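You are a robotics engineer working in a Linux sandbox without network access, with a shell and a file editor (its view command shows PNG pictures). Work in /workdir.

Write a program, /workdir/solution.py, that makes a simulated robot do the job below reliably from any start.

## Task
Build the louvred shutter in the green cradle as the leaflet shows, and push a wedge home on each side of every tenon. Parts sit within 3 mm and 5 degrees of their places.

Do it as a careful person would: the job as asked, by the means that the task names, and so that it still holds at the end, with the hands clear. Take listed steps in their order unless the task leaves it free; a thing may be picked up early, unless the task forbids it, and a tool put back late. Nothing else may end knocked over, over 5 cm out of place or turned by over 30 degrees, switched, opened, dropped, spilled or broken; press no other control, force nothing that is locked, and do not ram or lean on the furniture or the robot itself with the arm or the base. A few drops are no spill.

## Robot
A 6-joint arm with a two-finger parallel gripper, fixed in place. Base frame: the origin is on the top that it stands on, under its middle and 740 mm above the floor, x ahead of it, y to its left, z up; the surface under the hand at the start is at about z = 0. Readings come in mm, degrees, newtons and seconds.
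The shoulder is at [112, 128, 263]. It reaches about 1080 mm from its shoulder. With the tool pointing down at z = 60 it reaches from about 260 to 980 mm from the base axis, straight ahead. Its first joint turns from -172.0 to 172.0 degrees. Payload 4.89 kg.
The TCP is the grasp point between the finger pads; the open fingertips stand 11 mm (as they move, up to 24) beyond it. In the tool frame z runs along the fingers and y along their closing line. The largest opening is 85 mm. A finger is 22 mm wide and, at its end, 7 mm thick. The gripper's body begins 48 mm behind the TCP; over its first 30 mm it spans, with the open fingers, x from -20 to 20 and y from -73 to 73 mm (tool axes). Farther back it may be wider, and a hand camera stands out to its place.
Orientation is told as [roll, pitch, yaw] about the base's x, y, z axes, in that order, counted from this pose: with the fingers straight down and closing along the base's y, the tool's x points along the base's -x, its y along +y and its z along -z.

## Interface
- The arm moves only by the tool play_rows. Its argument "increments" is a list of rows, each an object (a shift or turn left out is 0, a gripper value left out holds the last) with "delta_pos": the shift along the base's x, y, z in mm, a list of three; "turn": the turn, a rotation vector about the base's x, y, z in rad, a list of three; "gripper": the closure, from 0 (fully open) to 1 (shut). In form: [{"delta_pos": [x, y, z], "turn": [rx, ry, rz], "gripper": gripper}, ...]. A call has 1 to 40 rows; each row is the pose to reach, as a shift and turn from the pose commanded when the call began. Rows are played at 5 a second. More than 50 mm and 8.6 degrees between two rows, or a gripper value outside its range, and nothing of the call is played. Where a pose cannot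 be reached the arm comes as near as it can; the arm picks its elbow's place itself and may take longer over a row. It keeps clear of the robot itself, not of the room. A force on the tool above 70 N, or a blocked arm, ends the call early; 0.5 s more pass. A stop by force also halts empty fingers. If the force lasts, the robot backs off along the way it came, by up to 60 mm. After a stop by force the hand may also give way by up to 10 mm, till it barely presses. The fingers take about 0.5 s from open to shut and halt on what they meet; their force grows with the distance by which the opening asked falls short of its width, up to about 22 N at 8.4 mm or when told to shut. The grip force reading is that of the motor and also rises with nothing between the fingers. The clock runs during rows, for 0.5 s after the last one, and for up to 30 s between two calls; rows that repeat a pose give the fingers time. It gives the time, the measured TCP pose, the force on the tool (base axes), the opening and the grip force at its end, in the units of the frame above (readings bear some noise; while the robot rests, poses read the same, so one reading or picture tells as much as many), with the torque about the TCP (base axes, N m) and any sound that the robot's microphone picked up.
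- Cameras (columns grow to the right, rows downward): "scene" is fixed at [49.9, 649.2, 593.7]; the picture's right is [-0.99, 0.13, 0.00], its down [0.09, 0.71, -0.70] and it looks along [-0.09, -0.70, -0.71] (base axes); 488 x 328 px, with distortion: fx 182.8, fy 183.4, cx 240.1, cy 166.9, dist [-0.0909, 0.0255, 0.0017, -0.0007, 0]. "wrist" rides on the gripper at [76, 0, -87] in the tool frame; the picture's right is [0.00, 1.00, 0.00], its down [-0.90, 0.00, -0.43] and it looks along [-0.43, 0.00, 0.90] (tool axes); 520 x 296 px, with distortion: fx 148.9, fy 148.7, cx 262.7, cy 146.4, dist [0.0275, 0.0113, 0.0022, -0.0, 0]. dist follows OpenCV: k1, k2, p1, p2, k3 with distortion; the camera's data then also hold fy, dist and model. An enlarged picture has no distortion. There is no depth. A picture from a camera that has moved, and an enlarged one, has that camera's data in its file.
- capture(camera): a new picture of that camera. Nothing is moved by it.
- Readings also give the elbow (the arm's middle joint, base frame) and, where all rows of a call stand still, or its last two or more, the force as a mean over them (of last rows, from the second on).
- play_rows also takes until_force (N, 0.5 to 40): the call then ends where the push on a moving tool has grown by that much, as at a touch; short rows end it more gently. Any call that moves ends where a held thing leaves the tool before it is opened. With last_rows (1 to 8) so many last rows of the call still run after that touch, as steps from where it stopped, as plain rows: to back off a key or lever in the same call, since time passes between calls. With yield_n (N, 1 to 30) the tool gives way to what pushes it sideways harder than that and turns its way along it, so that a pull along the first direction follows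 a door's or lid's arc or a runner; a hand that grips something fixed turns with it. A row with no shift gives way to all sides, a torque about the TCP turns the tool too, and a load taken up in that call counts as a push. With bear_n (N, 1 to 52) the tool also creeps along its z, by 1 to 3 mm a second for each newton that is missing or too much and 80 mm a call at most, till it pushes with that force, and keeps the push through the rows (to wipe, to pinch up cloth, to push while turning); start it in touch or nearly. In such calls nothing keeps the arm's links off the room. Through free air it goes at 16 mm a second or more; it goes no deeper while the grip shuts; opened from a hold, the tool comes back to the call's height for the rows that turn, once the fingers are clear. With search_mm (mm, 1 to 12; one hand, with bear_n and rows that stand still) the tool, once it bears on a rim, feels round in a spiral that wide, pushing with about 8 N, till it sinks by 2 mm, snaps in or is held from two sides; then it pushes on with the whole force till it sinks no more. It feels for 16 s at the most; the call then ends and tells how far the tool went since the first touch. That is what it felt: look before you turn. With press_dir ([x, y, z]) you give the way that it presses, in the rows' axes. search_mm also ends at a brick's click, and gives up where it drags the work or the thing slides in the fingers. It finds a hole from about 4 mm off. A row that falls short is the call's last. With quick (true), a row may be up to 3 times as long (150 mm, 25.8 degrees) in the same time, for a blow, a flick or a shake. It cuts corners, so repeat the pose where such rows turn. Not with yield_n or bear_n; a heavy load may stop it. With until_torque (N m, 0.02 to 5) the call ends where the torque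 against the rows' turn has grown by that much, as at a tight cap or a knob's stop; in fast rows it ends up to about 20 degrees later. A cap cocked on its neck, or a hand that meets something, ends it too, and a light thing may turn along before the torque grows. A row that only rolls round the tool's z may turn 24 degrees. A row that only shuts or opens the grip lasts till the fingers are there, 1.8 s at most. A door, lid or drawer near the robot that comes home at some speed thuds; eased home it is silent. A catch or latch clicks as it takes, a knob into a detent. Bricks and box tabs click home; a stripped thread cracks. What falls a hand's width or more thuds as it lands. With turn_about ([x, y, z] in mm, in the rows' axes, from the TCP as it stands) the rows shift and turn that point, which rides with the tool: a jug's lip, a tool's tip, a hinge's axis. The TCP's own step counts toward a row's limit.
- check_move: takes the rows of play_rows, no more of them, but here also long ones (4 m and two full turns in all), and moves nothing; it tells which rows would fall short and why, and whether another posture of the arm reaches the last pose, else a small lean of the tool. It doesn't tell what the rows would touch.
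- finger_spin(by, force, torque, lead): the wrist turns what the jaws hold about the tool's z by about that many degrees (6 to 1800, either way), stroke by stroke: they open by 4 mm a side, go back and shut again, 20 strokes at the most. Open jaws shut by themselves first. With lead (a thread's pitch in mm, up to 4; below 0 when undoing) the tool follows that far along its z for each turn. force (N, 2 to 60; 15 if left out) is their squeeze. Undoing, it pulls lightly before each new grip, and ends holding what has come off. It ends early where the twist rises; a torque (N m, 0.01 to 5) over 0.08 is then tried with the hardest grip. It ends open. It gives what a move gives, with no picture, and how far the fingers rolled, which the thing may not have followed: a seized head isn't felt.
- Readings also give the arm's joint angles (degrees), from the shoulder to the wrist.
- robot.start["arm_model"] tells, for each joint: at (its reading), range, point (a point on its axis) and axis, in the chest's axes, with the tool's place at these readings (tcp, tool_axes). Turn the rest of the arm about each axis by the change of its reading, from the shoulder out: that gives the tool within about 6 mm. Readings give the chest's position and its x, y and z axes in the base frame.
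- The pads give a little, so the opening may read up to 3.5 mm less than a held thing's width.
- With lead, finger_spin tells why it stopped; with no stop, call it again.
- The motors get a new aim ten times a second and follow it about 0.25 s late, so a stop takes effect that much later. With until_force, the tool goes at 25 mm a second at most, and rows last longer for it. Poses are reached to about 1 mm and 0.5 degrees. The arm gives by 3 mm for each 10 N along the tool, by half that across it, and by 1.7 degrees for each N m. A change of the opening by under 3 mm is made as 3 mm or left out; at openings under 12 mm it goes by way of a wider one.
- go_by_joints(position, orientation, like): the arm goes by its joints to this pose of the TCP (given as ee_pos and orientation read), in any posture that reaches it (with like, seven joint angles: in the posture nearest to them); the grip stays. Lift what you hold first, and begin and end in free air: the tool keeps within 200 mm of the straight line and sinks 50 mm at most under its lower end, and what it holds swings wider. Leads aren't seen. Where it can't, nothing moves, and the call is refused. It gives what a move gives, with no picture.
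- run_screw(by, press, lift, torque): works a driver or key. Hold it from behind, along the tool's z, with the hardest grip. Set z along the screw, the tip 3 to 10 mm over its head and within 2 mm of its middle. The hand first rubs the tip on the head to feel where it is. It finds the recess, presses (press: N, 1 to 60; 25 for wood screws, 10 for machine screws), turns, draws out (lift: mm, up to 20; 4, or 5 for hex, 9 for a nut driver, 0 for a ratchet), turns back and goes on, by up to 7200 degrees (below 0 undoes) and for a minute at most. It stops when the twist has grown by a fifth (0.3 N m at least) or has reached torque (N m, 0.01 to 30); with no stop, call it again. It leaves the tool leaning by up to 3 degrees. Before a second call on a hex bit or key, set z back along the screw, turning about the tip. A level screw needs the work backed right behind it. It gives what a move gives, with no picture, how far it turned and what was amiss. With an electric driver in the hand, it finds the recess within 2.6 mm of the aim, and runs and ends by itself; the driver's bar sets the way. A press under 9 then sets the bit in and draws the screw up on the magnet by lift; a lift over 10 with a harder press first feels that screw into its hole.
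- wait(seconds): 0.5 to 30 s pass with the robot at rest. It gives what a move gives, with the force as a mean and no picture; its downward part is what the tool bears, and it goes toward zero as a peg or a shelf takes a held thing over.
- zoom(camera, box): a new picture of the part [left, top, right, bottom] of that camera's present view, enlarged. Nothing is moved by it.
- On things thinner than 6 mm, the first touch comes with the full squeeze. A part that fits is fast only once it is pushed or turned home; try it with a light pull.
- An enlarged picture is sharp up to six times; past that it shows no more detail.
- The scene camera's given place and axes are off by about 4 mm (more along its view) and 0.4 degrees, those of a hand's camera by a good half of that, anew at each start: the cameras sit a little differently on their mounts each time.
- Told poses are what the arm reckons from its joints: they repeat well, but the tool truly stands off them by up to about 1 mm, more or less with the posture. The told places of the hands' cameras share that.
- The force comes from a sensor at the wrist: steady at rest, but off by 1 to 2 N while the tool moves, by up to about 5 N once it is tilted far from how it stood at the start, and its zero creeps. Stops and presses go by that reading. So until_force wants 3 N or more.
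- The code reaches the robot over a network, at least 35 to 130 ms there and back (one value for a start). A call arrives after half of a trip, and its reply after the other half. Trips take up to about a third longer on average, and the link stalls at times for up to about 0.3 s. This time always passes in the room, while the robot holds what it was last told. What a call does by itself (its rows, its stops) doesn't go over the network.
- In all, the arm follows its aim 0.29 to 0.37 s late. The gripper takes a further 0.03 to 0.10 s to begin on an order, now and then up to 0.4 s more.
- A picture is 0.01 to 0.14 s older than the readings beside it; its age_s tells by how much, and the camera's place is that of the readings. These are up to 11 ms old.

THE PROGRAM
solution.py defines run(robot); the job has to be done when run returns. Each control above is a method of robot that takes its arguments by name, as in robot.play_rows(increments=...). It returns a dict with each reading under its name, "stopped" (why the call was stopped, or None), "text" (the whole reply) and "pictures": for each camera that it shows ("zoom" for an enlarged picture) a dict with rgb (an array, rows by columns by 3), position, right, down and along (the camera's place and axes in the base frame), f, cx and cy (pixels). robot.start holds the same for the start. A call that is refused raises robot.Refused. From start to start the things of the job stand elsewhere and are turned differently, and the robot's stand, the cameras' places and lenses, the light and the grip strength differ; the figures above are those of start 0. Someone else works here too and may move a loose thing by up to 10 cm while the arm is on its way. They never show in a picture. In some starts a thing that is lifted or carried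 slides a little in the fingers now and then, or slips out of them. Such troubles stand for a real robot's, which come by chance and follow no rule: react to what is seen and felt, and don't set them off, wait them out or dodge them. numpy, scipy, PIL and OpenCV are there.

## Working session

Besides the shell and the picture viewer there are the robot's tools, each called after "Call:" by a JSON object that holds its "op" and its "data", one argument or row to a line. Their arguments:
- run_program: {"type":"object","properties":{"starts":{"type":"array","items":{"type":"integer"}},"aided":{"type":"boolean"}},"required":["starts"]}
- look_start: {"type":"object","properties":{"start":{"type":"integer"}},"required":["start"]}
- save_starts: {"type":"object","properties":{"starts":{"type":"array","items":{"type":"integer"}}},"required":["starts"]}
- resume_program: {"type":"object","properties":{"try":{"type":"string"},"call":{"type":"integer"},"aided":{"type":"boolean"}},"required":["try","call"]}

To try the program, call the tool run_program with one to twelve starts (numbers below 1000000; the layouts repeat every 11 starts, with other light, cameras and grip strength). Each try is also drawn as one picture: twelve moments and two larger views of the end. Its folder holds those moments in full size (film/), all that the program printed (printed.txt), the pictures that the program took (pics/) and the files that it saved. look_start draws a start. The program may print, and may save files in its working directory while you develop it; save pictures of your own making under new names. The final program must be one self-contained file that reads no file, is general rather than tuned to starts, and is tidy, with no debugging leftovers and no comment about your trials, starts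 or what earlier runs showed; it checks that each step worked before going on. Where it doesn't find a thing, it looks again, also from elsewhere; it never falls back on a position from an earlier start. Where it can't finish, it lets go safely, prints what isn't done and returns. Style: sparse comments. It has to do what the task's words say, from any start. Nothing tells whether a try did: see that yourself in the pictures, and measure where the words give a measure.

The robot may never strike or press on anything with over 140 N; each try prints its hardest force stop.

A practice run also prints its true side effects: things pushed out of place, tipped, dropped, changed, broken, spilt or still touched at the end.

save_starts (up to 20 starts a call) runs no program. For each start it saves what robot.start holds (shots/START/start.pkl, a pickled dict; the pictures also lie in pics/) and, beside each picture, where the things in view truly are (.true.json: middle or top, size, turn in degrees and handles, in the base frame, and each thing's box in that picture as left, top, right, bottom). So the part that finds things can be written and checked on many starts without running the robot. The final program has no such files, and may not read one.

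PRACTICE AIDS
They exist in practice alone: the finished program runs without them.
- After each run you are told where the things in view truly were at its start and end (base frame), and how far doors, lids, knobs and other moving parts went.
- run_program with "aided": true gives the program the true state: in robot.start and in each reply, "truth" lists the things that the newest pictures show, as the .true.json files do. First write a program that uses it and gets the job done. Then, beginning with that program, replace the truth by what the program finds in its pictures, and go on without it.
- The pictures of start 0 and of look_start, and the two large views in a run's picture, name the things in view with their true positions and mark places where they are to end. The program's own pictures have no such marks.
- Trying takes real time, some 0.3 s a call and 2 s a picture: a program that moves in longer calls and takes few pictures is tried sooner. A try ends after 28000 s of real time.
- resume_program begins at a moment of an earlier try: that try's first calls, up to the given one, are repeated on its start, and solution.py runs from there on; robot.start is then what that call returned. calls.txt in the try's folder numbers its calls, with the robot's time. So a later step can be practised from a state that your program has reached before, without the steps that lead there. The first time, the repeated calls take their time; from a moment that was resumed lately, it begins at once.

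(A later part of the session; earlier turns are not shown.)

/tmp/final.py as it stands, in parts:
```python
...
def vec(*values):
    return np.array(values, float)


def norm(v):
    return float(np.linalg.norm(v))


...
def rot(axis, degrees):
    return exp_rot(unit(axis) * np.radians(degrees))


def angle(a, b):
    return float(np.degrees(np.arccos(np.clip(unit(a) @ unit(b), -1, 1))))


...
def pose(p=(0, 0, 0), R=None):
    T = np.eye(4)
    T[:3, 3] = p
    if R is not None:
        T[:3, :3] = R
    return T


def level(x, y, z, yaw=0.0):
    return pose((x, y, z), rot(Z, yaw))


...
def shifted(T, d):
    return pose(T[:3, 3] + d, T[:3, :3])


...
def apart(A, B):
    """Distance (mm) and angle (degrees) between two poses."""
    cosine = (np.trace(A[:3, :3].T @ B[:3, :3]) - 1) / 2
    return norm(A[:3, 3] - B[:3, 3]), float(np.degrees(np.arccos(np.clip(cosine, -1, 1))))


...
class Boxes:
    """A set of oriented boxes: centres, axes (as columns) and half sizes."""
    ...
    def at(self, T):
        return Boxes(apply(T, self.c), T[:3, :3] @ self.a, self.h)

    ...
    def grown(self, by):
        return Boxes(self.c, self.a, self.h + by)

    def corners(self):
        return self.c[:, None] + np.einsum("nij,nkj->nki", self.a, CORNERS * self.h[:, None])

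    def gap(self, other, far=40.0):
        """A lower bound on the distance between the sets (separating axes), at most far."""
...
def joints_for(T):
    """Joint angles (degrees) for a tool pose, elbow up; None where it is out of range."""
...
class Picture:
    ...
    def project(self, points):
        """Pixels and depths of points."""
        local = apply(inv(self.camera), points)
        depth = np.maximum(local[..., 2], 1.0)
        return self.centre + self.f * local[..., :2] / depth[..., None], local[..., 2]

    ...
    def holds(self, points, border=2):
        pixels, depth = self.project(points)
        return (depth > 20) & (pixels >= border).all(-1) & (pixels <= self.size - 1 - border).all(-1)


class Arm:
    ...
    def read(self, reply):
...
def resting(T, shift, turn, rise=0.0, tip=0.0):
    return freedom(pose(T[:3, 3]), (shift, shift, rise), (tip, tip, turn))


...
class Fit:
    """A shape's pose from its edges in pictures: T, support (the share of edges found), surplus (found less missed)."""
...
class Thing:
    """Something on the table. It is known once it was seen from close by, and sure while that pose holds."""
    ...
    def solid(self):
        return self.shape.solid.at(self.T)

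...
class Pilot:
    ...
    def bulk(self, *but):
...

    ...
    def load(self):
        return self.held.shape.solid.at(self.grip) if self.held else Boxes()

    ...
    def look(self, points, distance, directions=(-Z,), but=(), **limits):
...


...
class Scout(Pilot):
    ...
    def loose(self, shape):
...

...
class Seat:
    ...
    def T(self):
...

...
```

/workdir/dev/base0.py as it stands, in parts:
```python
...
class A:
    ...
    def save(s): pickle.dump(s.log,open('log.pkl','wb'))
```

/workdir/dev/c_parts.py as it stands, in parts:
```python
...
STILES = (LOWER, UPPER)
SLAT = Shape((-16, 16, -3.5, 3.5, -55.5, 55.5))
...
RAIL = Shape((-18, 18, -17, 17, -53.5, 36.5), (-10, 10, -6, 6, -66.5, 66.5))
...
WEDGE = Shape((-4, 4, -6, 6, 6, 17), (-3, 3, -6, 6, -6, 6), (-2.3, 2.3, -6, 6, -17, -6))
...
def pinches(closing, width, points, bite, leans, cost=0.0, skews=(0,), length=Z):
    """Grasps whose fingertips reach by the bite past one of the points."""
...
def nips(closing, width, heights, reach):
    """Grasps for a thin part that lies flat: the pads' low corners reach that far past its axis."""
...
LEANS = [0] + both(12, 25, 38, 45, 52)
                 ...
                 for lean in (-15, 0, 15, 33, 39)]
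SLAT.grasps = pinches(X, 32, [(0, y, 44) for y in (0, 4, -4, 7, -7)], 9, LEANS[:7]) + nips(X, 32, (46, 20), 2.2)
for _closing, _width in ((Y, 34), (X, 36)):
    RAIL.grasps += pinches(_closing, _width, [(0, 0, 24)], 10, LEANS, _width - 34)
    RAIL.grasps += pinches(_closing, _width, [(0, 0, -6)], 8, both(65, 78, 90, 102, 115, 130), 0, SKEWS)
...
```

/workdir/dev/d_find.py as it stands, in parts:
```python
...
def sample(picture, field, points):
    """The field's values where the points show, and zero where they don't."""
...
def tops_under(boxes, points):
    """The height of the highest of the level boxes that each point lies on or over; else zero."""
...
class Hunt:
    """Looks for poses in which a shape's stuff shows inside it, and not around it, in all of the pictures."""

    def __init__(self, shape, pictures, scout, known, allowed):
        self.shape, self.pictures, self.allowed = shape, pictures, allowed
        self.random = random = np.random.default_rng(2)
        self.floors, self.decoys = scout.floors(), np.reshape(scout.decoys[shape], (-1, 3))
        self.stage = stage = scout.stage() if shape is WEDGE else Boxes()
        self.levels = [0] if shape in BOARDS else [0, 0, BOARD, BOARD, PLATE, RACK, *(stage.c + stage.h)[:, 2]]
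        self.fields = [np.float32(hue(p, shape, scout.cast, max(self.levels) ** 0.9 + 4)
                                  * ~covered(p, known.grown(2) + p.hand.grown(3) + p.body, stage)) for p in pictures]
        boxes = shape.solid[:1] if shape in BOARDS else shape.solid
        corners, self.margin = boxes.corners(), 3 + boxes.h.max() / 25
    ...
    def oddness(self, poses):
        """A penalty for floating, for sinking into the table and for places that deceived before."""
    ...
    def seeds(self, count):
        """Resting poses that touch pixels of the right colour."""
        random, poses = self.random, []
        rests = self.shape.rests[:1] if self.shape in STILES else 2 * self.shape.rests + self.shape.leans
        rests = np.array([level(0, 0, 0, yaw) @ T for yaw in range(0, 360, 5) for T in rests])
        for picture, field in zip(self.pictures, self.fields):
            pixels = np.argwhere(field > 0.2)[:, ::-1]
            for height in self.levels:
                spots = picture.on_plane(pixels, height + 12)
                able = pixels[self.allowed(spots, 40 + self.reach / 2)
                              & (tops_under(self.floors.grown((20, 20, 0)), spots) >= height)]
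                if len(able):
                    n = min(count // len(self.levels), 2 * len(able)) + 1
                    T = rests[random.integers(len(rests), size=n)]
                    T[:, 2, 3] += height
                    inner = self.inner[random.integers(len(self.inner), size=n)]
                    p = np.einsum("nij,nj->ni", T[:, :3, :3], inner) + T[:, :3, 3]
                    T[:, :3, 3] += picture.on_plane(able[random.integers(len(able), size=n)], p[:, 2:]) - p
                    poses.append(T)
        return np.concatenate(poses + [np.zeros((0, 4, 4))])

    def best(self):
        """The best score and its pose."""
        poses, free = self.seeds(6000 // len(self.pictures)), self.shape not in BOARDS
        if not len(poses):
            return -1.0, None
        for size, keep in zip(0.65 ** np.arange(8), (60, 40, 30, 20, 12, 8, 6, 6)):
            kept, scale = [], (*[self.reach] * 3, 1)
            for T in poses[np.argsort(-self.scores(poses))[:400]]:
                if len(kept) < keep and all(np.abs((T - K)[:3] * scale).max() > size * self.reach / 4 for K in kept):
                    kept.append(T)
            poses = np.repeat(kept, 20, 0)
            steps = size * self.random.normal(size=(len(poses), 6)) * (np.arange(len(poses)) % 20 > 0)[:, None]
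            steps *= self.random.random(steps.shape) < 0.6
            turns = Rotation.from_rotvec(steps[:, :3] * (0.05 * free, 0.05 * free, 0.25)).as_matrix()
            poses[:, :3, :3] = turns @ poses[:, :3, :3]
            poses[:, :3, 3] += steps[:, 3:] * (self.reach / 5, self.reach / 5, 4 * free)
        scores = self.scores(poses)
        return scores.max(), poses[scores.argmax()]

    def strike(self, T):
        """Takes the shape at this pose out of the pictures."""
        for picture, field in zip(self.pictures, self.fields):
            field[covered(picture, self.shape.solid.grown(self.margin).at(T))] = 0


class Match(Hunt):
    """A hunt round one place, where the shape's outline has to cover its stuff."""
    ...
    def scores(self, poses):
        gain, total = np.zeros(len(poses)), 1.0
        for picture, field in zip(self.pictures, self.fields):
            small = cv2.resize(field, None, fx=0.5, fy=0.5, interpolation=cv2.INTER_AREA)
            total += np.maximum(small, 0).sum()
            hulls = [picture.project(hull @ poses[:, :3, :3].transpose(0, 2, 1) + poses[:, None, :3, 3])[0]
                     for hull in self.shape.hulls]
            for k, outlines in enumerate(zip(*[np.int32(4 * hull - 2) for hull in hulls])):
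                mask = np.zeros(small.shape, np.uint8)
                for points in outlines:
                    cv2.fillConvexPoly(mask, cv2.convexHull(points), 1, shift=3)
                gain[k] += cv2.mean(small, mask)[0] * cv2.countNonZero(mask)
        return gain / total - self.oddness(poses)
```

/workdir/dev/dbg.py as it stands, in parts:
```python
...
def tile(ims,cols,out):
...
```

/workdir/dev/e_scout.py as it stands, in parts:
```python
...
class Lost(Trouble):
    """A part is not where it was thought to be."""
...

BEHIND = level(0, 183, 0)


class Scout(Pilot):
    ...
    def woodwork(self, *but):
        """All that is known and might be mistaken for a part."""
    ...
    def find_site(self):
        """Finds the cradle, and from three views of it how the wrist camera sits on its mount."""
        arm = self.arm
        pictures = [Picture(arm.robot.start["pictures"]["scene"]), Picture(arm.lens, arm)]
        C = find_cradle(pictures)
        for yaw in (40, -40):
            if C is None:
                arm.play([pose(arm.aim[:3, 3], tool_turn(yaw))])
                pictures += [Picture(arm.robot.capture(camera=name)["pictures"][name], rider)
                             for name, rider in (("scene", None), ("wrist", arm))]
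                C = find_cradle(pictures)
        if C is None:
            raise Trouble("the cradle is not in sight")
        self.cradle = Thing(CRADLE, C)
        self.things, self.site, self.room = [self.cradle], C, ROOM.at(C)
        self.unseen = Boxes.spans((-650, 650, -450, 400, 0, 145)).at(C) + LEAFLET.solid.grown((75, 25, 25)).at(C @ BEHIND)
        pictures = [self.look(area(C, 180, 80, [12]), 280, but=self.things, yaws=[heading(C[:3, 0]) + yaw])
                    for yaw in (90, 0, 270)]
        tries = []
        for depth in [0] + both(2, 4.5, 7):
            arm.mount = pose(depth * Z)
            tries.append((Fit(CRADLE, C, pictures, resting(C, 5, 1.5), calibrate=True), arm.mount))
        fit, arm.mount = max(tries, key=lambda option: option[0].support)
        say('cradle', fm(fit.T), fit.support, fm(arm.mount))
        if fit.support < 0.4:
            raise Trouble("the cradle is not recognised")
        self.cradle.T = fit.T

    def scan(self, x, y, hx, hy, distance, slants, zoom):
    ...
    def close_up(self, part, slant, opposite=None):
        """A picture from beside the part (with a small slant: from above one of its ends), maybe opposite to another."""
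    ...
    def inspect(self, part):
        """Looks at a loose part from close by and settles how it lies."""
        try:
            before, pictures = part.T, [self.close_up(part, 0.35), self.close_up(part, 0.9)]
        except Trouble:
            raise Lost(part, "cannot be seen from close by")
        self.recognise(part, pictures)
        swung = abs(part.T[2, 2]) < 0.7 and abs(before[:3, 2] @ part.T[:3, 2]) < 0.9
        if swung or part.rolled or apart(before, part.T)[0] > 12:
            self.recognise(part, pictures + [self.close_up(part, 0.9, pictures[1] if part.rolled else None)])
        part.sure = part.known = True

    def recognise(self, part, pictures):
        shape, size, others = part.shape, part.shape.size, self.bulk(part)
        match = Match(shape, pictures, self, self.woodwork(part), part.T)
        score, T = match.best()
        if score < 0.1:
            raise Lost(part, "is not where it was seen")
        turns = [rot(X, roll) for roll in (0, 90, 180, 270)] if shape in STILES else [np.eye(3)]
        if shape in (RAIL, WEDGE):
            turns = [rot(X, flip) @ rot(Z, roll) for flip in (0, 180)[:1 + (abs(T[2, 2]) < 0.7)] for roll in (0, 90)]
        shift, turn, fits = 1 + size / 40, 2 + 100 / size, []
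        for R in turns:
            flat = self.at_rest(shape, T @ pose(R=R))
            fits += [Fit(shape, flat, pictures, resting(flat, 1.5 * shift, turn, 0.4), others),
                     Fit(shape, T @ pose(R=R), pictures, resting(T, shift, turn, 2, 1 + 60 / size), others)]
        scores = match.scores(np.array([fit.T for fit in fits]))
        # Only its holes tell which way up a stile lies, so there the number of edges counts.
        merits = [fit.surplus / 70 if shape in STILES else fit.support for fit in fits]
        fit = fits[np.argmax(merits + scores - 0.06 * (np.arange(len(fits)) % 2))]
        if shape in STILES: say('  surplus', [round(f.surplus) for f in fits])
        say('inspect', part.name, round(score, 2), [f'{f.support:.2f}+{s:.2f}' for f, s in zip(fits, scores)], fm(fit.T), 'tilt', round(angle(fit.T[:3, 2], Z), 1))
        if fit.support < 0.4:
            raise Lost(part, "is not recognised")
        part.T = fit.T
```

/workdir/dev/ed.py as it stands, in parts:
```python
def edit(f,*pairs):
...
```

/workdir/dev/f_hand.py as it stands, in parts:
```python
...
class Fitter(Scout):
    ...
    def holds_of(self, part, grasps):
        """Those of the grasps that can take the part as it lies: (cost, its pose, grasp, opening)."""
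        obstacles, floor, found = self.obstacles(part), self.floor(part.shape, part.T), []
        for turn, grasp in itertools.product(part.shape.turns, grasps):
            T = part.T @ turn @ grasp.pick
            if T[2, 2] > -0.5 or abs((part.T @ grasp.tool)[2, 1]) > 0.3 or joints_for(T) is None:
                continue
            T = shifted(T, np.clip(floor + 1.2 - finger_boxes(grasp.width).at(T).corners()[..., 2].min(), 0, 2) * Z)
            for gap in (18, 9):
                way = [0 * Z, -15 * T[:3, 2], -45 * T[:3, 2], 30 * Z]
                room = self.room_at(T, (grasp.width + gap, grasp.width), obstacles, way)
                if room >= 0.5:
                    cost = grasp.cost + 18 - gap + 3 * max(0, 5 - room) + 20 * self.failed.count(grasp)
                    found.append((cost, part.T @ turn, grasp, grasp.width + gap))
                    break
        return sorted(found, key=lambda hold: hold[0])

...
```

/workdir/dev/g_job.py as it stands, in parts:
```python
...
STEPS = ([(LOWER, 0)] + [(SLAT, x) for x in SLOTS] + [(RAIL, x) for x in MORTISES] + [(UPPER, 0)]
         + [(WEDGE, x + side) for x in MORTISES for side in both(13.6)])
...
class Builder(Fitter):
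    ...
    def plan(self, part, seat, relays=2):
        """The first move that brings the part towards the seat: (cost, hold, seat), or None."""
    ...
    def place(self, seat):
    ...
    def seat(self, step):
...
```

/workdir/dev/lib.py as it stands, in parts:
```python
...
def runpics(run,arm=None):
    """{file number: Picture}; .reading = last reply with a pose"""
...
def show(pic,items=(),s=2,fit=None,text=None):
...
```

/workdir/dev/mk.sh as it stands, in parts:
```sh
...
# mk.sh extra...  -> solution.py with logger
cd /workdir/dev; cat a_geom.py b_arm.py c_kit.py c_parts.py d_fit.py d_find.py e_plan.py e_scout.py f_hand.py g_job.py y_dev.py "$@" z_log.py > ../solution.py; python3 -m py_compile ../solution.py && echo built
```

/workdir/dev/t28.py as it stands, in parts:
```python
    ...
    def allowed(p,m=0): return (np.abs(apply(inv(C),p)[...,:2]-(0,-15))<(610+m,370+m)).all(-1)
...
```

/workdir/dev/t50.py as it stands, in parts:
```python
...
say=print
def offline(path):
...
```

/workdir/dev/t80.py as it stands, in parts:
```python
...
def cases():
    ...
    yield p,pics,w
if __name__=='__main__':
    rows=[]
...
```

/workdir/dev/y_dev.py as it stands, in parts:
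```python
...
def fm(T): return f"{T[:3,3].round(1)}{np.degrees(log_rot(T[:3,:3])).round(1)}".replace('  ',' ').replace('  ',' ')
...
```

View /workdir/pics/m.png

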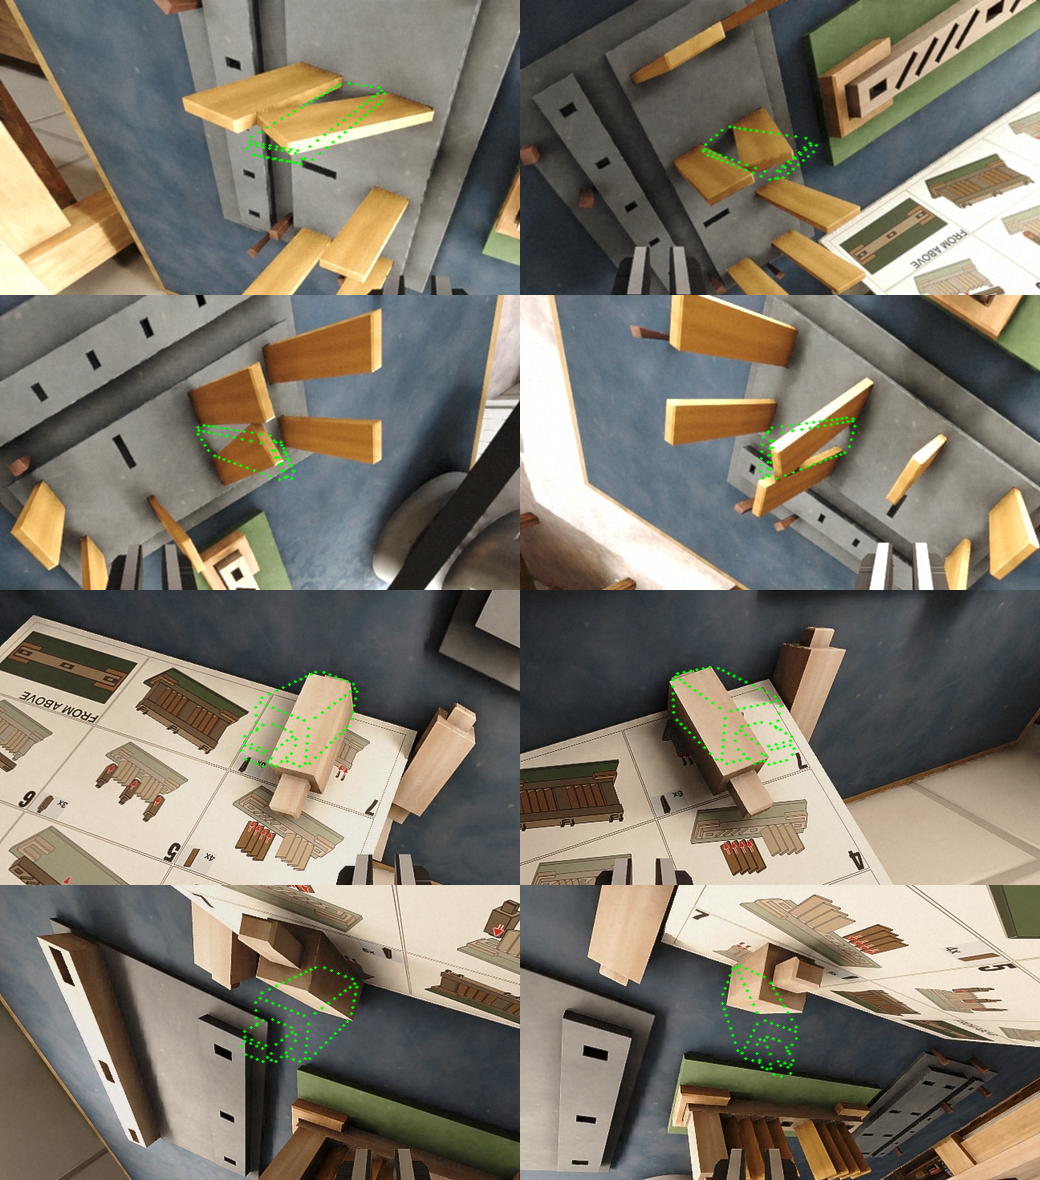

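```bash
cd /workdir/dev; cat ed.py; cat > t81.py <<'E'
from t80 import *
import time
def edge_nearness(picture):
    """For eight directions: how much nearer than its surroundings each pixel is to an edge that faces that way."""
    smooth = cv2.GaussianBlur(picture.rgb, (0, 0), 0.8)
    dx, dy = (cv2.Sobel(smooth, cv2.CV_16S, *order) for order in ((1, 0), (0, 1)))
    edges = cv2.Canny(dx, dy, 20, 45, L2gradient=True) > 0
    doubled = np.angle(((dx + 1j * dy) ** 2).sum(2))
    maps = []
    for k in range(8):
        elsewhere = ~edges | (np.cos(doubled - k * np.pi / 4) < 0.75)
        near = 1 / (1 + cv2.distanceTransform(np.uint8(elsewhere), cv2.DIST_L2, 3) ** 2 / 16)
        maps.append(near - 0.7 * cv2.GaussianBlur(near, (0, 0), 15))
    return np.array(maps)

class Tumble(Hunt):
    """A hunt round one place, by edges, for a part that leans on something."""
    TILT=0.25
    def __init__(self, shape, pictures, scout, others, T):
        super().__init__(shape, pictures, scout, Boxes(),
                         lambda p, margin=0: np.linalg.norm(p - T[:3, 3], axis=-1) < 30 + shape.size / 2)
        self.middle, self.decoys = T[:3, 3], self.decoys[:0]
        self.others = others[np.linalg.norm(others.c - self.middle, axis=1) < np.linalg.norm(others.h, axis=1) + 120]
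        self.maps = [edge_nearness(p) for p in pictures]
        lengths = np.linalg.norm(shape.edges[:, 1] - shape.edges[:, 0], axis=1)
        marks = (np.arange(80) + 0.5) / 80 * lengths.sum()
        which = np.searchsorted(np.cumsum(lengths), marks)
        a, b = shape.edges[which, 0], shape.edges[which, 1]
        along = (b - a) / lengths[which, None]
        self.points = b - along * (np.cumsum(lengths)[which] - marks)[:, None]
        self.along, self.faces = along, shape.edges[which, 2:4]

    def seeds(self, count):
        poses = np.tile(np.eye(4), (12000, 1, 1))
        poses[:, :3, :3] = Rotation.random(len(poses), random_state=3).as_matrix()
        poses[:, :3, 3] = self.middle + self.random.normal(size=(len(poses), 3)) * (8 + self.shape.size / 6)
        heights = poses[:, 2, :3] @ self.inner.T
        foot = np.einsum("nij,nj->ni", poses[:, :3, :3], self.inner[heights.argmin(1)]) + poses[:, :3, 3]
        poses[:, 2, 3] = tops_under(self.floors, foot + 30 * Z) - heights.min(1) + 1
        return poses[self.allowed(poses[:, :3, 3])]

    def scores(self, poses):
        turn, places = poses[:, :3, :3].transpose(0, 2, 1), poses[:, None, :3, 3]
        points, inner = self.points @ turn + places, self.inner[-50:] @ turn + places
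        edge, count, colour = 0, 20, 0
        for picture, field, nearness in zip(self.pictures, self.fields, self.maps):
            eye = (picture.eye - places) @ poses[:, :3, :3]
            seen = (np.einsum("nmi,mki->nmk", eye - self.points, self.faces).max(2) > 0) & picture.holds(points)
            pixels = picture.project(points)[0]
            dx, dy = (picture.project(points + self.along @ turn)[0] - pixels).transpose(2, 0, 1)
            way = np.rint(np.arctan2(dx, -dy) * 8 / np.pi).astype(int) % 8
            column, row = np.rint(pixels * seen[..., None]).astype(int).transpose(2, 0, 1)
            edge, count = edge + (nearness[way, row, column] * seen).sum(1), count + seen.sum(1)
            colour = colour + sample(picture, field, inner).mean(1) / len(self.pictures)
        local = np.einsum("bij,nmbi->nmbj", self.others.a, inner[:, :, None] - self.others.c)
        overlap = (np.abs(local) < self.others.h).all(3).any(2).mean(1)
        return edge / count + CW * colour - overlap - self.oddness(poses)
CW=0.15
import inspect as I, textwrap
src=open('d_find.py').read(); a=src.index('    def best(self)'); b=src.index('    def strike')
exec(textwrap.dedent(src[a:b]).replace('0.05 * free, 0.05 * free','.25,.25')); Tumble.best=best
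if __name__=='__main__':
    rows=[]
    for p,pics,w in cases():
        for sub in ([0,1,2,3],[0,1],[1,2],[2,3],[0,3],[0,2],[1,3]):
            P=[pics[k] for k in sub]
            t=time.time(); h=Tumble(w.shape,P,p,p.bulk(w),w.T); s,T=h.best()
            f=Fit(w.shape,T,P,resting(T,3,4,3,4),p.bulk(w))
            print(sub,round(s,2),T[:3,3].round(),T[:3,2].round(2),'fit',f.T[:3,3].round(1),f.T[:3,2].round(2),f.T[:3,0].round(2),round(f.support,2),round(time.time()-t,1))
            if len(sub)==4:
                ims=[show(q,[(w.shape,f.T)],1) for q in pics]
                rows+= [np.hstack(ims[:2]),np.hstack(ims[2:4])]
    Image.fromarray(np.vstack(rows)).save('/workdir/pics/m.png')
E
OMP_NUM_THREADS=1 python3 t81.py
```

```text
def edit(f,*pairs):
    s=open(f).read()
    for a,b in pairs:
        if isinstance(a,tuple):
            i=s.index(a[0]); j=s.index(a[1],i); s=s[:i]+b+s[j:]
        else:
            assert s.count(a)==1,(f,a,s.count(a)); s=s.replace(a,b)
    open(f,'w').write(s)
[0, 1, 2, 3] 0.6 [481. -47.  68.] [ 0.29 -0.34  0.89] fit [480.9 -45.8  65.3] [ 0.31 -0.34  0.89] [ 0.59 -0.66 -0.46] 0.76 3.8
[0, 1] 0.59 [482. -49.  73.] [ 0.27 -0.34  0.9 ] fit [481.3 -47.5  68.8] [ 0.31 -0.33  0.89] [-0.59  0.66  0.46] 0.72 2.5
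[1, 2] 0.6 [485. -48.  75.] [-0.34  0.31 -0.89] fit [481.7 -49.2  70.7] [-0.3   0.35 -0.89] [-0.61  0.65  0.46] 0.7 2.2
[2, 3] 0.57 [481. -45.  66.] [ 0.32 -0.35  0.88] fit [481.  -45.7  65.2] [ 0.31 -0.35  0.88] [-0.59  0.66  0.47] 0.78 2.2
[0, 3] 0.5 [483. -47.  70.] [-0.32  0.35 -0.88] fit [482.8 -47.8  70.4] [-0.32  0.34 -0.89] [-0.58  0.67  0.47] 0.72 2.1
[0, 2] 0.56 [481. -47.  68.] [-0.26  0.34 -0.9 ] fit [480.9 -45.9  65.4] [-0.31  0.34 -0.89] [-0.59  0.67  0.46] 0.75 2.2
[1, 3] 0.53 [483. -52.  75.] [-0.26  0.38 -0.89] fit [481.4 -50.2  71.1] [-0.31  0.35 -0.89] [-0.5   0.74  0.46] 0.58 2.3
[0, 1, 2, 3] 0.61 [392. 379.  61.] [0.3  0.41 0.86] fit [391.4 379.9  60.3] [0.31 0.4  0.86] [ 0.73 -0.68  0.06] 0.78 3.8
[0, 1] 0.6 [391. 379.  61.] [0.3  0.41 0.86] fit [391.2 379.9  60.5] [0.3  0.4  0.86] [ 0.73 -0.68  0.06] 0.77 1.9
[1, 2] 0.6 [391. 379.  60.] [0.31 0.41 0.86] fit [391.3 379.9  60.3] [0.3  0.4  0.86] [-0.73  0.68 -0.06] 0.8 1.9
[2, 3] 0.58 [391. 380.  62.] [0.32 0.41 0.86] fit [391.6 379.9  60.2] [0.31 0.4  0.86] [-0.73  0.68 -0.06] 0.79 2.0
[0, 3] 0.59 [392. 380.  60.] [0.32 0.39 0.87] fit [391.5 379.9  60.1] [0.31 0.4  0.86] [ 0.73 -0.68  0.06] 0.76 2.3
[0, 2] 0.57 [391. 380.  61.] [0.3  0.41 0.86] fit [391.3 379.9  60.2] [0.3  0.4  0.86] [ 0.73 -0.68  0.06] 0.78 2.1
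[1, 3] 0.59 [391. 380.  60.] [0.31 0.41 0.86] fit [391.5 380.   60.4] [0.31 0.4  0.86] [ 0.73 -0.68  0.06] 0.78 2.1
```

```bash
cd /workdir/dev; cat > /tmp/e.py <<'E'
from ed import edit
edit('d_find.py',
('''    """Looks for poses in which a shape's stuff shows inside it, and not around it, in all of the pictures."""
''','''    """Looks for poses in which a shape's stuff shows inside it, and not around it, in all of the pictures."""

    TILT = 0.05
'''),
('(0.05 * free, 0.05 * free, 0.25)','(self.TILT * free, self.TILT * free, 0.25)'),
('''        return gain / total - self.oddness(poses)''','''        return gain / total - self.oddness(poses)


def edge_nearness(picture):
    """For eight directions: how much nearer than its surroundings each pixel is to an edge that faces that way."""
    smooth = cv2.GaussianBlur(picture.rgb, (0, 0), 0.8)
    dx, dy = (cv2.Sobel(smooth, cv2.CV_16S, *order) for order in ((1, 0), (0, 1)))
    edges, doubled = cv2.Canny(dx, dy, 20, 45, L2gradient=True) > 0, np.angle(((dx + 1j * dy) ** 2).sum(2))
    maps = []
    for k in range(8):
        elsewhere = ~edges | (np.cos(doubled - k * np.pi / 4) < 0.75)
        near = 1 / (1 + np.minimum(cv2.distanceTransform(np.uint8(elsewhere), cv2.DIST_L2, 3), 99) ** 2 / 16)
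        maps.append(near - 0.7 * cv2.GaussianBlur(near, (0, 0), 15))
    return np.array(maps)


class Trace(Hunt):
    """A hunt round one place, mainly by edges, for a part that leans on something in any way."""

    TILT = 0.25

    def __init__(self, shape, pictures, scout, others, T):
        super().__init__(shape, pictures, scout, Boxes(),
                         lambda p: np.linalg.norm(p - T[:3, 3], axis=-1) < 30 + shape.size / 2)
        self.middle, self.decoys = T[:3, 3], self.decoys[:0]
        self.others = others[[k for k in range(len(others.c)) if others[k].gap(shape.solid.at(T), 70) < 70]]
        self.maps = [edge_nearness(p) for p in pictures]
        runs = shape.edges[:, 1] - shape.edges[:, 0]
        lengths = np.linalg.norm(runs, axis=1)
        marks = (np.arange(80) + 0.5) / 80 * lengths.sum()
        which = np.searchsorted(np.cumsum(lengths), marks)
        self.along, self.faces = runs[which] / lengths[which, None], shape.edges[which, 2:4]
        self.points = shape.edges[which, 1] - self.along * (np.cumsum(lengths)[which] - marks)[:, None]

    def seeds(self, count):
        """Poses of any orientation with their lowest corner on a surface."""
        poses = np.tile(np.eye(4), (12000, 1, 1))
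        poses[:, :3, :3] = Rotation.from_quat(self.random.normal(size=(len(poses), 4))).as_matrix()
        poses[:, :3, 3] = self.middle + self.random.normal(size=(len(poses), 3)) * (8 + self.shape.size / 6)
        heights = poses[:, 2, :3] @ self.inner.T
        feet = np.einsum("nij,nj->ni", poses[:, :3, :3], self.inner[heights.argmin(1)]) + poses[:, :3, 3]
        poses[:, 2, 3] = tops_under(self.floors, feet + 30 * Z) - heights.min(1) + 1
        return poses[self.allowed(poses[:, :3, 3])]

    def scores(self, poses):
        turn, places = poses[:, :3, :3].transpose(0, 2, 1), poses[:, None, :3, 3]
        points, inner = self.points @ turn + places, self.inner[-50:] @ turn + places
        edges, count, colour = 0, 20, 0
        for picture, field, nearness in zip(self.pictures, self.fields, self.maps):
            sight = (picture.eye - places) @ poses[:, :3, :3] - self.points
            seen = (np.einsum("nmi,mki->nmk", sight, self.faces).max(2) > 0) & picture.holds(points)
            pixels = picture.project(points)[0]
            dx, dy = (picture.project(points + self.along @ turn)[0] - pixels).transpose(2, 0, 1)
            way = np.rint(np.arctan2(dx, -dy) * 8 / np.pi).astype(int) % 8
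            column, row = np.rint(pixels * seen[..., None]).astype(int).transpose(2, 0, 1)
            edges, count = edges + (nearness[way, row, column] * seen).sum(1), count + seen.sum(1)
            colour = colour + sample(picture, field, inner).mean(1) / len(self.pictures)
        overlap = np.zeros(inner.shape[:2], bool)
        for centre, axes, half in zip(self.others.c, self.others.a, self.others.h):
            overlap |= (np.abs((inner - centre) @ axes) < half).all(2)
        return edges / count + 0.15 * colour - overlap.mean(1) - self.oddness(poses)'''))
edit('e_scout.py',
(('''        self.recognise(part, pictures)
        swung''','''        turns = [rot(X, roll)'''),'''        support = self.recognise(part, pictures)
        swung = abs(part.T[2, 2]) < 0.7 and abs(before[:3, 2] @ part.T[:3, 2]) < 0.9
        if swung or part.rolled or apart(before, part.T)[0] > 12:
            pictures.append(self.close_up(part, 0.9, pictures[1] if part.rolled else None))
            support = self.recognise(part, pictures)
        if support < 0.55 and not self.trace(part) and support < 0.4:
            raise Lost(part, "is not recognised")
        part.sure = part.known = True

    def trace(self, part):
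        """Looks from all round whether the part leans on something; True if that has settled its pose."""
        shape, others, pictures = part.shape, self.bulk(part), []
        for way in range(45, 360, 90):
            try:
                direction = self.site[:3, :3] @ rot(Z, way) @ vec(0.7, 0, -1)
                pictures.append(self.look(part.solid.grown(35).corners(), 170 + shape.size, [direction], [part]))
            except Trouble:
                continue
        hunt = Trace(shape, pictures, self, others, part.T)
        score, T = hunt.best() if len(pictures) > 1 else (0, None)
        say('trace', part.name, len(pictures), round(score, 2), T is not None and fm(T))
        if score < 0.42:
            return False
        guesses = [T @ pose(R=R) for R in lookalikes(shape, T)] + [shifted(T, -4 * Z)]
        fit = max((Fit(shape, guess, pictures, resting(T, 3, 4, 3, 4), others) for guess in guesses),
                  key=lambda fit: fit.surplus)
        say('  traced', fm(fit.T), round(fit.support, 2), fit.count)
        if fit.support > 0.6:
            part.T = fit.T
        return fit.support > 0.6

    def recognise(self, part, pictures):
        """Fits the part to the pictures; gives the share of its edges that they show."""
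        shape, size, others = part.shape, part.shape.size, self.bulk(part)
        match = Match(shape, pictures, self, self.woodwork(part), part.T)
        score, T = match.best()
        if score < 0.1:
            return 0.0
'''),
(('''        turns = [rot(X, roll)''','''        shift, turn, fits'''),''),
('for R in turns:','for R in lookalikes(shape, T):'),
('''        if fit.support < 0.4:
            raise Lost(part, "is not recognised")
        part.T = fit.T
''','''        if fit.support >= 0.4:
            part.T = fit.T
        return fit.support
'''),
('''BEHIND = level(0, 183, 0)
''','''def lookalikes(shape, T):
    """The turns after which a part's outline is nearly the same."""
    if shape in (RAIL, WEDGE):
        return [rot(X, flip) @ rot(Z, roll) for flip in (0, 180)[:1 + (abs(T[2, 2]) < 0.7)] for roll in (0, 90)]
    return [rot(X, roll) for roll in (0, 90, 180, 270)] if shape in STILES else [np.eye(3)]


BEHIND = level(0, 183, 0)
'''))
edit('c_parts.py',
('''nips(X, 32, (46, 20), 2.2)
''','''nips(X, 32, (46, 20), 2.2)
SLAT.grasps += pinches(Y, 7, [(0, 0, 44), (0, 0, 30)], 9, LEANS, 60)
'''))
edit('f_hand.py',('[2, 1]) > 0.3 or joints_for(T)','[2, 1]) > 0.6 or joints_for(T)'))
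E
PYTHONPATH=. python3 /tmp/e.py; cat > t82.py <<'E'
from t80 import *
import time
for p,pics,w in cases():
    it=iter(pics); p.look=lambda *a,**k: next(it)
    import builtins
    g=Builder.trace.__globals__; g['say']=print; g['fm']=fmt
    t=time.time(); print(p.trace(w),round(time.time()-t,1))
    H=p.holds_of(w,w.shape.grasps); print(len(H),[(round(h[0]),h[2].width,h[2].lean,h[2].pads[:3,3].round().tolist()) for h in H[:6]])
    step=min(k for k in range(len(STEPS)) if k not in p.done); m=p.plan(w,p.seat(step)); print(step,m and (round(m[0]),m[1][2].width,m[1][2].lean,m[2].T[:3,3].round()))
    # false candidates
    rng=np.random.default_rng(0)
    for shape in (SLAT,RAIL,WEDGE):
        for k in range(3):
            f=Thing(shape,level(*(w.place[:2]+rng.normal(size=2)*25),shape.size+5,rng.uniform(0,360))); p.things.append(f)
            it=iter(pics); print('   false:',end=''); p.trace(f); p.things.remove(f)
E
OMP_NUM_THREADS=1 python3 t82.py
```

```text
trace slat 4 0.56 [483.26 -49.68  73.47] rv[ -69.6  -138.56  -15.19]
  traced [480.93 -45.77  65.35] rv[ -63.1  -140.51  -14.76] 0.76 198
True 2.9
8 [(82, 7, 38, [1.0, 0.0, 29.0]), (82, 7, -38, [1.0, 0.0, 29.0]), (87, 7, 25, [0.0, 0.0, 29.0]), (87, 7, -25, [0.0, 0.0, 29.0]), (88, 7, 45, [1.0, 0.0, 29.0]), (88, 7, -45, [1.0, 0.0, 29.0])]
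2 (85, 7, 38, array([571., -28.,  64.]))
   false:trace slat 4 0.4 [478.93 -53.98  73.3 ] rv[ -60.51 -142.03  -15.03]
   false:trace slat 4 0.4 [476.3  -52.19  66.93] rv[ -74.61 -134.34  -10.17]
   false:trace slat 4 0.35 [489.75 -42.83  74.75] rv[  7.48  24.66 -47.76]
   false:trace rail 4 0.24 [472.06 -59.63  83.75] rv[  9.05  29.44 -63.15]
   false:trace rail 4 0.27 [470.49 -58.49  77.98] rv[ -79.41 -126.65  -31.23]
   false:trace rail 4 0.26 [475.94 -54.73  79.46] rv[ -31.5  -154.55  -35.33]
   false:trace wedge 4 0.31 [487.02 -48.51  35.54] rv[ 12.83  33.2  -41.09]
   false:trace wedge 4 0.24 [491.07 -67.76  38.48] rv[-58.54 146.59  11.33]
   false:trace wedge 4 0.33 [486.14 -49.65  36.05] rv[ 21.25  28.45 -43.97]
trace rail 4 0.61 [391.66 380.18  60.33] rv[  8.52  37.04 128.02]
  traced [391.42 379.92  60.28] rv[ 10.22  37.22 132.24] 0.78 380
True 2.7
14 [(24, 36, -38, [0.0, -1.0, 22.0]), (28, 36, 45, [0.0, -1.0, 23.0]), (28, 36, -45, [0.0, -1.0, 23.0]), (31, 36, 52, [0.0, -2.0, 23.0]), (31, 36, -52, [0.0, -2.0, 23.0]), (32, 36, 65, [0.0, 0.0, -6.0])]
10 (26, 36, -38, array([-48., 546.,  66.]))
   false:trace slat 4 0.2 [410.46 355.36  56.26] rv[-18.33  12.36  -1.36]
   false:trace slat 4 0.22 [407.24 354.61  55.2 ] rv[-17.8   20.06  -0.54]
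   false:trace slat 4 0.19 [408.56 354.71  56.15] rv[159.58   9.13 -27.47]
   false:trace rail 4 0.32 [360.8  418.28  67.27] rv[174.28 -26.14 -36.6 ]
   false:trace rail 4 0.31 [361.59 414.81  64.45] rv[ 101.64 -121.41  -18.52]
   false:trace rail 4 0.33 [366.35 413.41  66.87] rv[ -24.9  -160.48    4.37]
   false:trace wedge 4 0.11 [368.44 395.97  22.35] rv[-151.64  -68.44   40.9 ]
   false:trace wedge 4 0.29 [410.24 340.52  19.79] rv[  49.83  -65.79 -131.81]
   false:trace wedge 4 0.2 [405.49 348.6   17.54] rv[ -29.56   28.73 -147.02]
```

```bash
cd /workdir/dev; cat > /tmp/e.py <<'E'
from ed import edit
edit('e_scout.py',
('if score < 0.42:','if score < 0.35:'),
('''        say('  traced', fm(fit.T), round(fit.support, 2), fit.count)
        if fit.support > 0.6:
            part.T = fit.T
        return fit.support > 0.6
''','''        say('  traced', fm(fit.T), round(fit.support, 2), fit.count, hunt.scores(fit.T[None]))
        if fit.support < 0.6 or hunt.scores(fit.T[None])[0] < 0.4:
            return False
        part.T = fit.T
        return True
'''))
E
PYTHONPATH=. python3 /tmp/e.py; OMP_NUM_THREADS=1 python3 t82.py | grep -v "false:trace.* 0\.[12]"; cat e25.py; grep -n "" ../runs/056_start154/notes.txt | sed -n '/state 89/,+22p' | cut -c1-220
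```

```text
trace slat 4 0.56 [483.26 -49.68  73.47] rv[ -69.6  -138.56  -15.19]
  traced [480.93 -45.77  65.35] rv[ -63.1  -140.51  -14.76] 0.76 198 [0.64425248]
True 3.2
8 [(82, 7, 38, [1.0, 0.0, 29.0]), (82, 7, -38, [1.0, 0.0, 29.0]), (87, 7, 25, [0.0, 0.0, 29.0]), (87, 7, -25, [0.0, 0.0, 29.0]), (88, 7, 45, [1.0, 0.0, 29.0]), (88, 7, -45, [1.0, 0.0, 29.0])]
2 (85, 7, 38, array([571., -28.,  64.]))
   false:trace slat 4 0.4 [478.93 -53.98  73.3 ] rv[ -60.51 -142.03  -15.03]
  traced [480.93 -45.8   65.35] rv[ -63.09 -140.45  -14.76] 0.76 188 [-0.33619292]
   false:trace slat 4 0.4 [476.3  -52.19  66.93] rv[ -74.61 -134.34  -10.17]
  traced [480.9  -45.79  65.35] rv[ -63.18 -140.4   -14.75] 0.76 189 [-0.33613035]
   false:trace slat 4 0.35 [489.75 -42.83  74.75] rv[  7.48  24.66 -47.76]
  traced [484.35 -49.3   74.72] rv[ 10.58  26.11 -47.22] 0.62 230 [-0.43905933]
   false:trace wedge 4 0.31 [487.02 -48.51  35.54] rv[ 12.83  33.2  -41.09]
   false:trace wedge 4 0.33 [486.14 -49.65  36.05] rv[ 21.25  28.45 -43.97]
trace rail 4 0.61 [391.66 380.18  60.33] rv[  8.52  37.04 128.02]
  traced [391.42 379.92  60.28] rv[ 10.22  37.22 132.24] 0.78 380 [0.64054275]
True 3.4
14 [(24, 36, -38, [0.0, -1.0, 22.0]), (28, 36, 45, [0.0, -1.0, 23.0]), (28, 36, -45, [0.0, -1.0, 23.0]), (31, 36, 52, [0.0, -2.0, 23.0]), (31, 36, -52, [0.0, -2.0, 23.0]), (32, 36, 65, [0.0, 0.0, -6.0])]
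10 (26, 36, -38, array([-48., 546.,  66.]))
   false:trace rail 4 0.32 [360.8  418.28  67.27] rv[174.28 -26.14 -36.6 ]
   false:trace rail 4 0.31 [361.59 414.81  64.45] rv[ 101.64 -121.41  -18.52]
   false:trace rail 4 0.33 [366.35 413.41  66.87] rv[ -24.9  -160.48    4.37]
def run(robot):
    if robot.start['ee_pos'][0]<500:
        p=load_state(robot,'/workdir/runs/052_start140/state_37.pkl'); a=p.arm; a.aim=a.T.copy(); a.opening=a.width
        w=p.loose(LOWER)[0]; w.T=level(20,405,23,46); w.sure=False
        part=p.fill(LOWER,p.seat(0)); print(p.settle(part))
    else:
        import glob
        p=load_state(robot,sorted(glob.glob('/workdir/runs/052_start136/state_*'),key=lambda f:int(f.split('_')[-1][:-4]))[0]); a=p.arm; a.aim=a.T.copy(); a.opening=0
        w=p.loose(LOWER)[0]; seat=min(p.seat(0).both_ways(),key=lambda s:apart(s.T@LOWER.grasps[0].tool,a.T)[1])
        p.held,p.grasp=w,LOWER.grasps[0]; p.grip=p.taken=inv(p.grasp.tool)
        p.insert=lambda s:setattr(w,'T',s.T)
        print(p.height_over(seat.T),apart(seat.T@p.grasp.tool,a.T))
        p.place(seat); p.confirm(w); print(p.settle(w))
57:-- state 89 done 2
58:== grasp slat [466. -31.  64.] 6.0 0 0 32 [ 0. -4. 43.] to [253. 241.  86.] call 90
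59:pre slat [-0.5 0.9 0.1][-0.1 -0.1 0.2] 0.71 164
60:    down  t 167 aim-p [ 0.3  0.4 -0.4] F [ 0.4 -0.4  0.8] w 50.0  
61:    shut  t 169 aim-p [ 0.3  0.6 -0.6] F [-0.8 -0.1  3.7] w 32.0  
62:    lift  t 171 aim-p [ 0.8  0.8 -0. ] F [-0.5  0.4 -0.5] w 32.0  
63:!! Lost('the slat is not in the fingers') call 97 stopped in row 3: the held thing left the tool; the commanded pose is now the measured one
64:hunt slat 0.26 [492.4 -55.7 73.7][ 3.6 -6.3 143.5]
65:inspect slat 0.19 ['0.29+-0.06', '0.35+0.11'] [486. -50.1 60.8][ 5.4 11. -47.6] tilt 11.9
66:!! Lost('the slat is not recognised') call 111 None
67:hunt slat 0.25 [ 623.7 -361.5 64.7][ -6. -3.4 108.3]
68:inspect slat 0.23 ['0.22+0.12', '0.22+-1.78'] [ 618.7 -390.6 55. ][ -0. -0. -72.3] tilt 0.0
69:!! Lost('the slat is not recognised') call 125 None
70:hunt slat 0.17 [ 649.1 -334.2 62.6][-0.9 -2.1 1.5]
71:hunt slat 0.42 [520.6 8.7 11.3][-63.6 -75.3 78.8]
72:!! Lost('the slat is not where it was seen') call 148 None
73:hunt slat 0.13 [ 632.1 -326.9 59.5][ 3.7 -2.7 144.8]
74:hunt slat 0.27 [534.5 -5.4 64.3][-2. 4.4 72.5]
75:!! Lost('the slat is not where it was seen') call 171 None
76:hunt slat 0.14 [ 637.2 -326.4 56.8][-11. -8.5 137. ]
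77:hunt slat 0.31 [477.5 -12.7 16.2][70.4 81.2 75.6]
78:!! Lost('the slat is not where it was seen') call 194 None
79:hunt slat 0.13 [ 789.2 -194.7 61.3][ -5. -4.2 -54.9]
```

```bash
cd /workdir/dev; grep -n "" ../runs/056_start146/notes.txt | sed -n '/state 284/,+12p' | cut -c1-200; cat pp.py; cat > t83.py <<'E'
from t50 import *
import time
def bycall(run,arm):
    L=pickle.load(open(f'/workdir/runs/{run}/log.pkl','rb')); pics=list(runpics(run,arm).values())
    calls=[k for k,(n,kw,r) in enumerate(L) if n in('zoom','capture') and not isinstance(r,str)]
    return dict(zip(calls,pics))
if __name__=='__main__':
  for run,state,shape,near,lo,hi in (('056_start154',89,SLAT,vec(466,-31,64),97,108),('056_start146',284,RAIL,vec(123,318,75),294,322)):
    path=f'/workdir/runs/{run}/state_{state}.pkl'; p=offline(path); p.cast=pickle.load(open(path,'rb'))['cast']
    p.things.remove(min(p.loose(shape),key=lambda t:norm(t.place-near)))
    P=bycall(run,p.arm); print([k for k in P if lo<k<hi+8]); pics=[P[k] for k in P if lo<k<hi]
    for leans in (0,1):
        shape.leans=[pose((0,0,0.9*shape.size+4),rot(ax,s)) for ax in (X,Y) for s in (25,-25)]*leans
        t=time.time(); s,T=p.hunt(shape,pics).best(); print(len(pics),leans,round(s,2),T[:3,3].round(),T[:3,2].round(2),round(time.time()-t,1))
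E
OMP_NUM_THREADS=1 python3 t83.py
```

```text
210:-- state 284 done 10
211:== grasp rail [123. 318.  75.] 6.0 12 0 34 [ 0.  0. 22.] to [346. 148.  98.] call 285
212:pre rail [-0.2 -0.2 -0.1][ 0.1 -0.1 0. ] 0.69 198
213:    down  t 493 aim-p [-1.2 -1.6 -0.3] F [-0.5 -0.5  0.6] w 51.8  
214:    shut  t 495 aim-p [-1.  -1.5 -0.3] F [-0.2 -0.4  0.4] w 33.9  
215:    lift  t 496 aim-p [-0.9 -1.5 -0.5] F [-0.2 -0.4 -1.1] w 33.9  
216:!! Trouble('the way was cut short') call 294 stopped in row 9: the held thing left the tool; the commanded pose is now the measured one
217:!! Lost('the rail is not in the fingers') call 294 stopped in row 9: the held thing left the tool; the commanded pose is now the measured one
218:hunt rail 0.31 [409.5 586. 75.3][ 4.1 -10.9 158.9]
219:inspect rail 0.37 ['0.08+-1.68', '0.09+-1.63', '0.07+-1.67', '0.08+0.35'] [448.6 593.6 76.4][ 0.5 4.4 -81.3] tilt 4.1
220:!! Lost('the rail is not recognised') call 310 None
221:hunt rail 0.3 [374.1 363. 69.9][ -2.4 7.6 129.7]
222:inspect rail 0.82 ['0.24+0.46', '0.30+0.82', '0.26+0.56', '0.29+0.83'] [389.4 362.5 68.8][ 12.8 9.7 125.2] tilt 13.0
# pp.py RUN call... : montage of the pictures of these calls (next picture at or after the call)
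import sys,pickle,glob,os,cv2,numpy as np
run=sys.argv[1]; L=pickle.load(open(f'/workdir/runs/{run}/log.pkl','rb'))
files=[f for f in sorted(glob.glob(f'/workdir/runs/{run}/pics/*.png'),key=lambda f:int(os.path.basename(f).split('_')[0])) if not os.path.basename(f).startswith('000')]
calls=[k for k,(n,_,r) in enumerate(L) if n in('capture','zoom') and not isinstance(r,str)]
ims=[]
for c in map(int,sys.argv[2:]):
    k=next(i for i,x in enumerate(calls) if x>=c); im=cv2.resize(cv2.imread(files[k]),(520,296)); cv2.putText(im,f'{run[-3:]} {calls[k]}',(4,16),0,.55,(0,255,255),2); ims.append(im)
ims+=[0*ims[0]]*(len(ims)%2)
cv2.imwrite('/workdir/pics/m.png',np.vstack([np.hstack(ims[i:i+2]) for i in range(0,len(ims),2)]))
[99, 100, 102, 103, 105, 106, 108, 110, 113, 114]
6 0 0.26 [492. -56.  74.] [ 0.02 -0.09  1.  ] 1.2
6 1 0.39 [ 612. -361.   58.] [-0.16  0.38  0.91] 1.1
[296, 297, 298, 299, 301, 302, 304, 305, 307, 309, 312, 313, 314, 315, 317, 318, 320, 321, 323, 325, 328, 329]
18 0 0.37 [371. 362.  66.] [-0.03  0.12  0.99] 4.7
18 1 0.43 [370. 362.  66.] [-0.28  0.22  0.93] 4.7
```

```bash
cd /workdir/dev; sed -i 's/        t=time.time(); s,T=p.hunt(shape,pics).best(); print(.*/        h=p.hunt(shape,pics); print("true",h.scores(np.array([pose((480.93,-45.77,65.35),exp_rot(np.radians([-63.1,-140.51,-14.76]))) if shape is SLAT else pose((391.4,379.9,60.3),exp_rot(np.radians([10.22,37.22,132.24])))])))\n        for k in range(4): s,T=h.best(); h.strike(T); print(len(pics),leans,round(s,2),T[:3,3].round(),T[:3,2].round(2))/' t83.py; OMP_NUM_THREADS=1 python3 t83.py; python3 pp.py 056_start154 99 100 102 103 105 106
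```

```text
[99, 100, 102, 103, 105, 106, 108, 110, 113, 114]
true [0.10163987]
6 0 0.26 [492. -56.  74.] [ 0.02 -0.09  1.  ]
6 0 0.21 [ 615. -364.   63.] [-0.04  0.08  1.  ]
6 0 0.27 [ 645. -340.   61.] [-0.04  0.15  0.99]
6 0 0.17 [ 624. -351.   64.] [-0.03  0.03  1.  ]
true [0.10163987]
6 1 0.39 [ 612. -361.   58.] [-0.16  0.38  0.91]
6 1 0.44 [ 647. -339.   59.] [-0.36  0.27  0.89]
6 1 0.29 [487. -48.  67.] [ 0.24 -0.32  0.92]
6 1 0.12 [ 786. -197.   60.] [-0.14  0.39  0.91]
[296, 297, 298, 299, 301, 302, 304, 305, 307, 309, 312, 313, 314, 315, 317, 318, 320, 321, 323, 325, 328, 329]
true [0.14588989]
18 0 0.37 [371. 362.  66.] [-0.03  0.12  0.99]
18 0 0.33 [ 834. -224.   25.] [ 0.44  0.9  -0.06]
18 0 0.26 [ 873. -185.   23.] [-0.74 -0.67  0.  ]
18 0 0.24 [404. 593.  74.] [-0.12 -0.12  0.99]
true [0.14588989]
18 1 0.43 [370. 362.  66.] [-0.28  0.22  0.93]
18 1 0.41 [401. 598.  65.] [-0.39 -0.28  0.87]
18 1 0.29 [ 833. -214.   65.] [0.01 0.41 0.91]
18 1 0.42 [ 861. -180.   27.] [-0.99  0.1   0.04]
```

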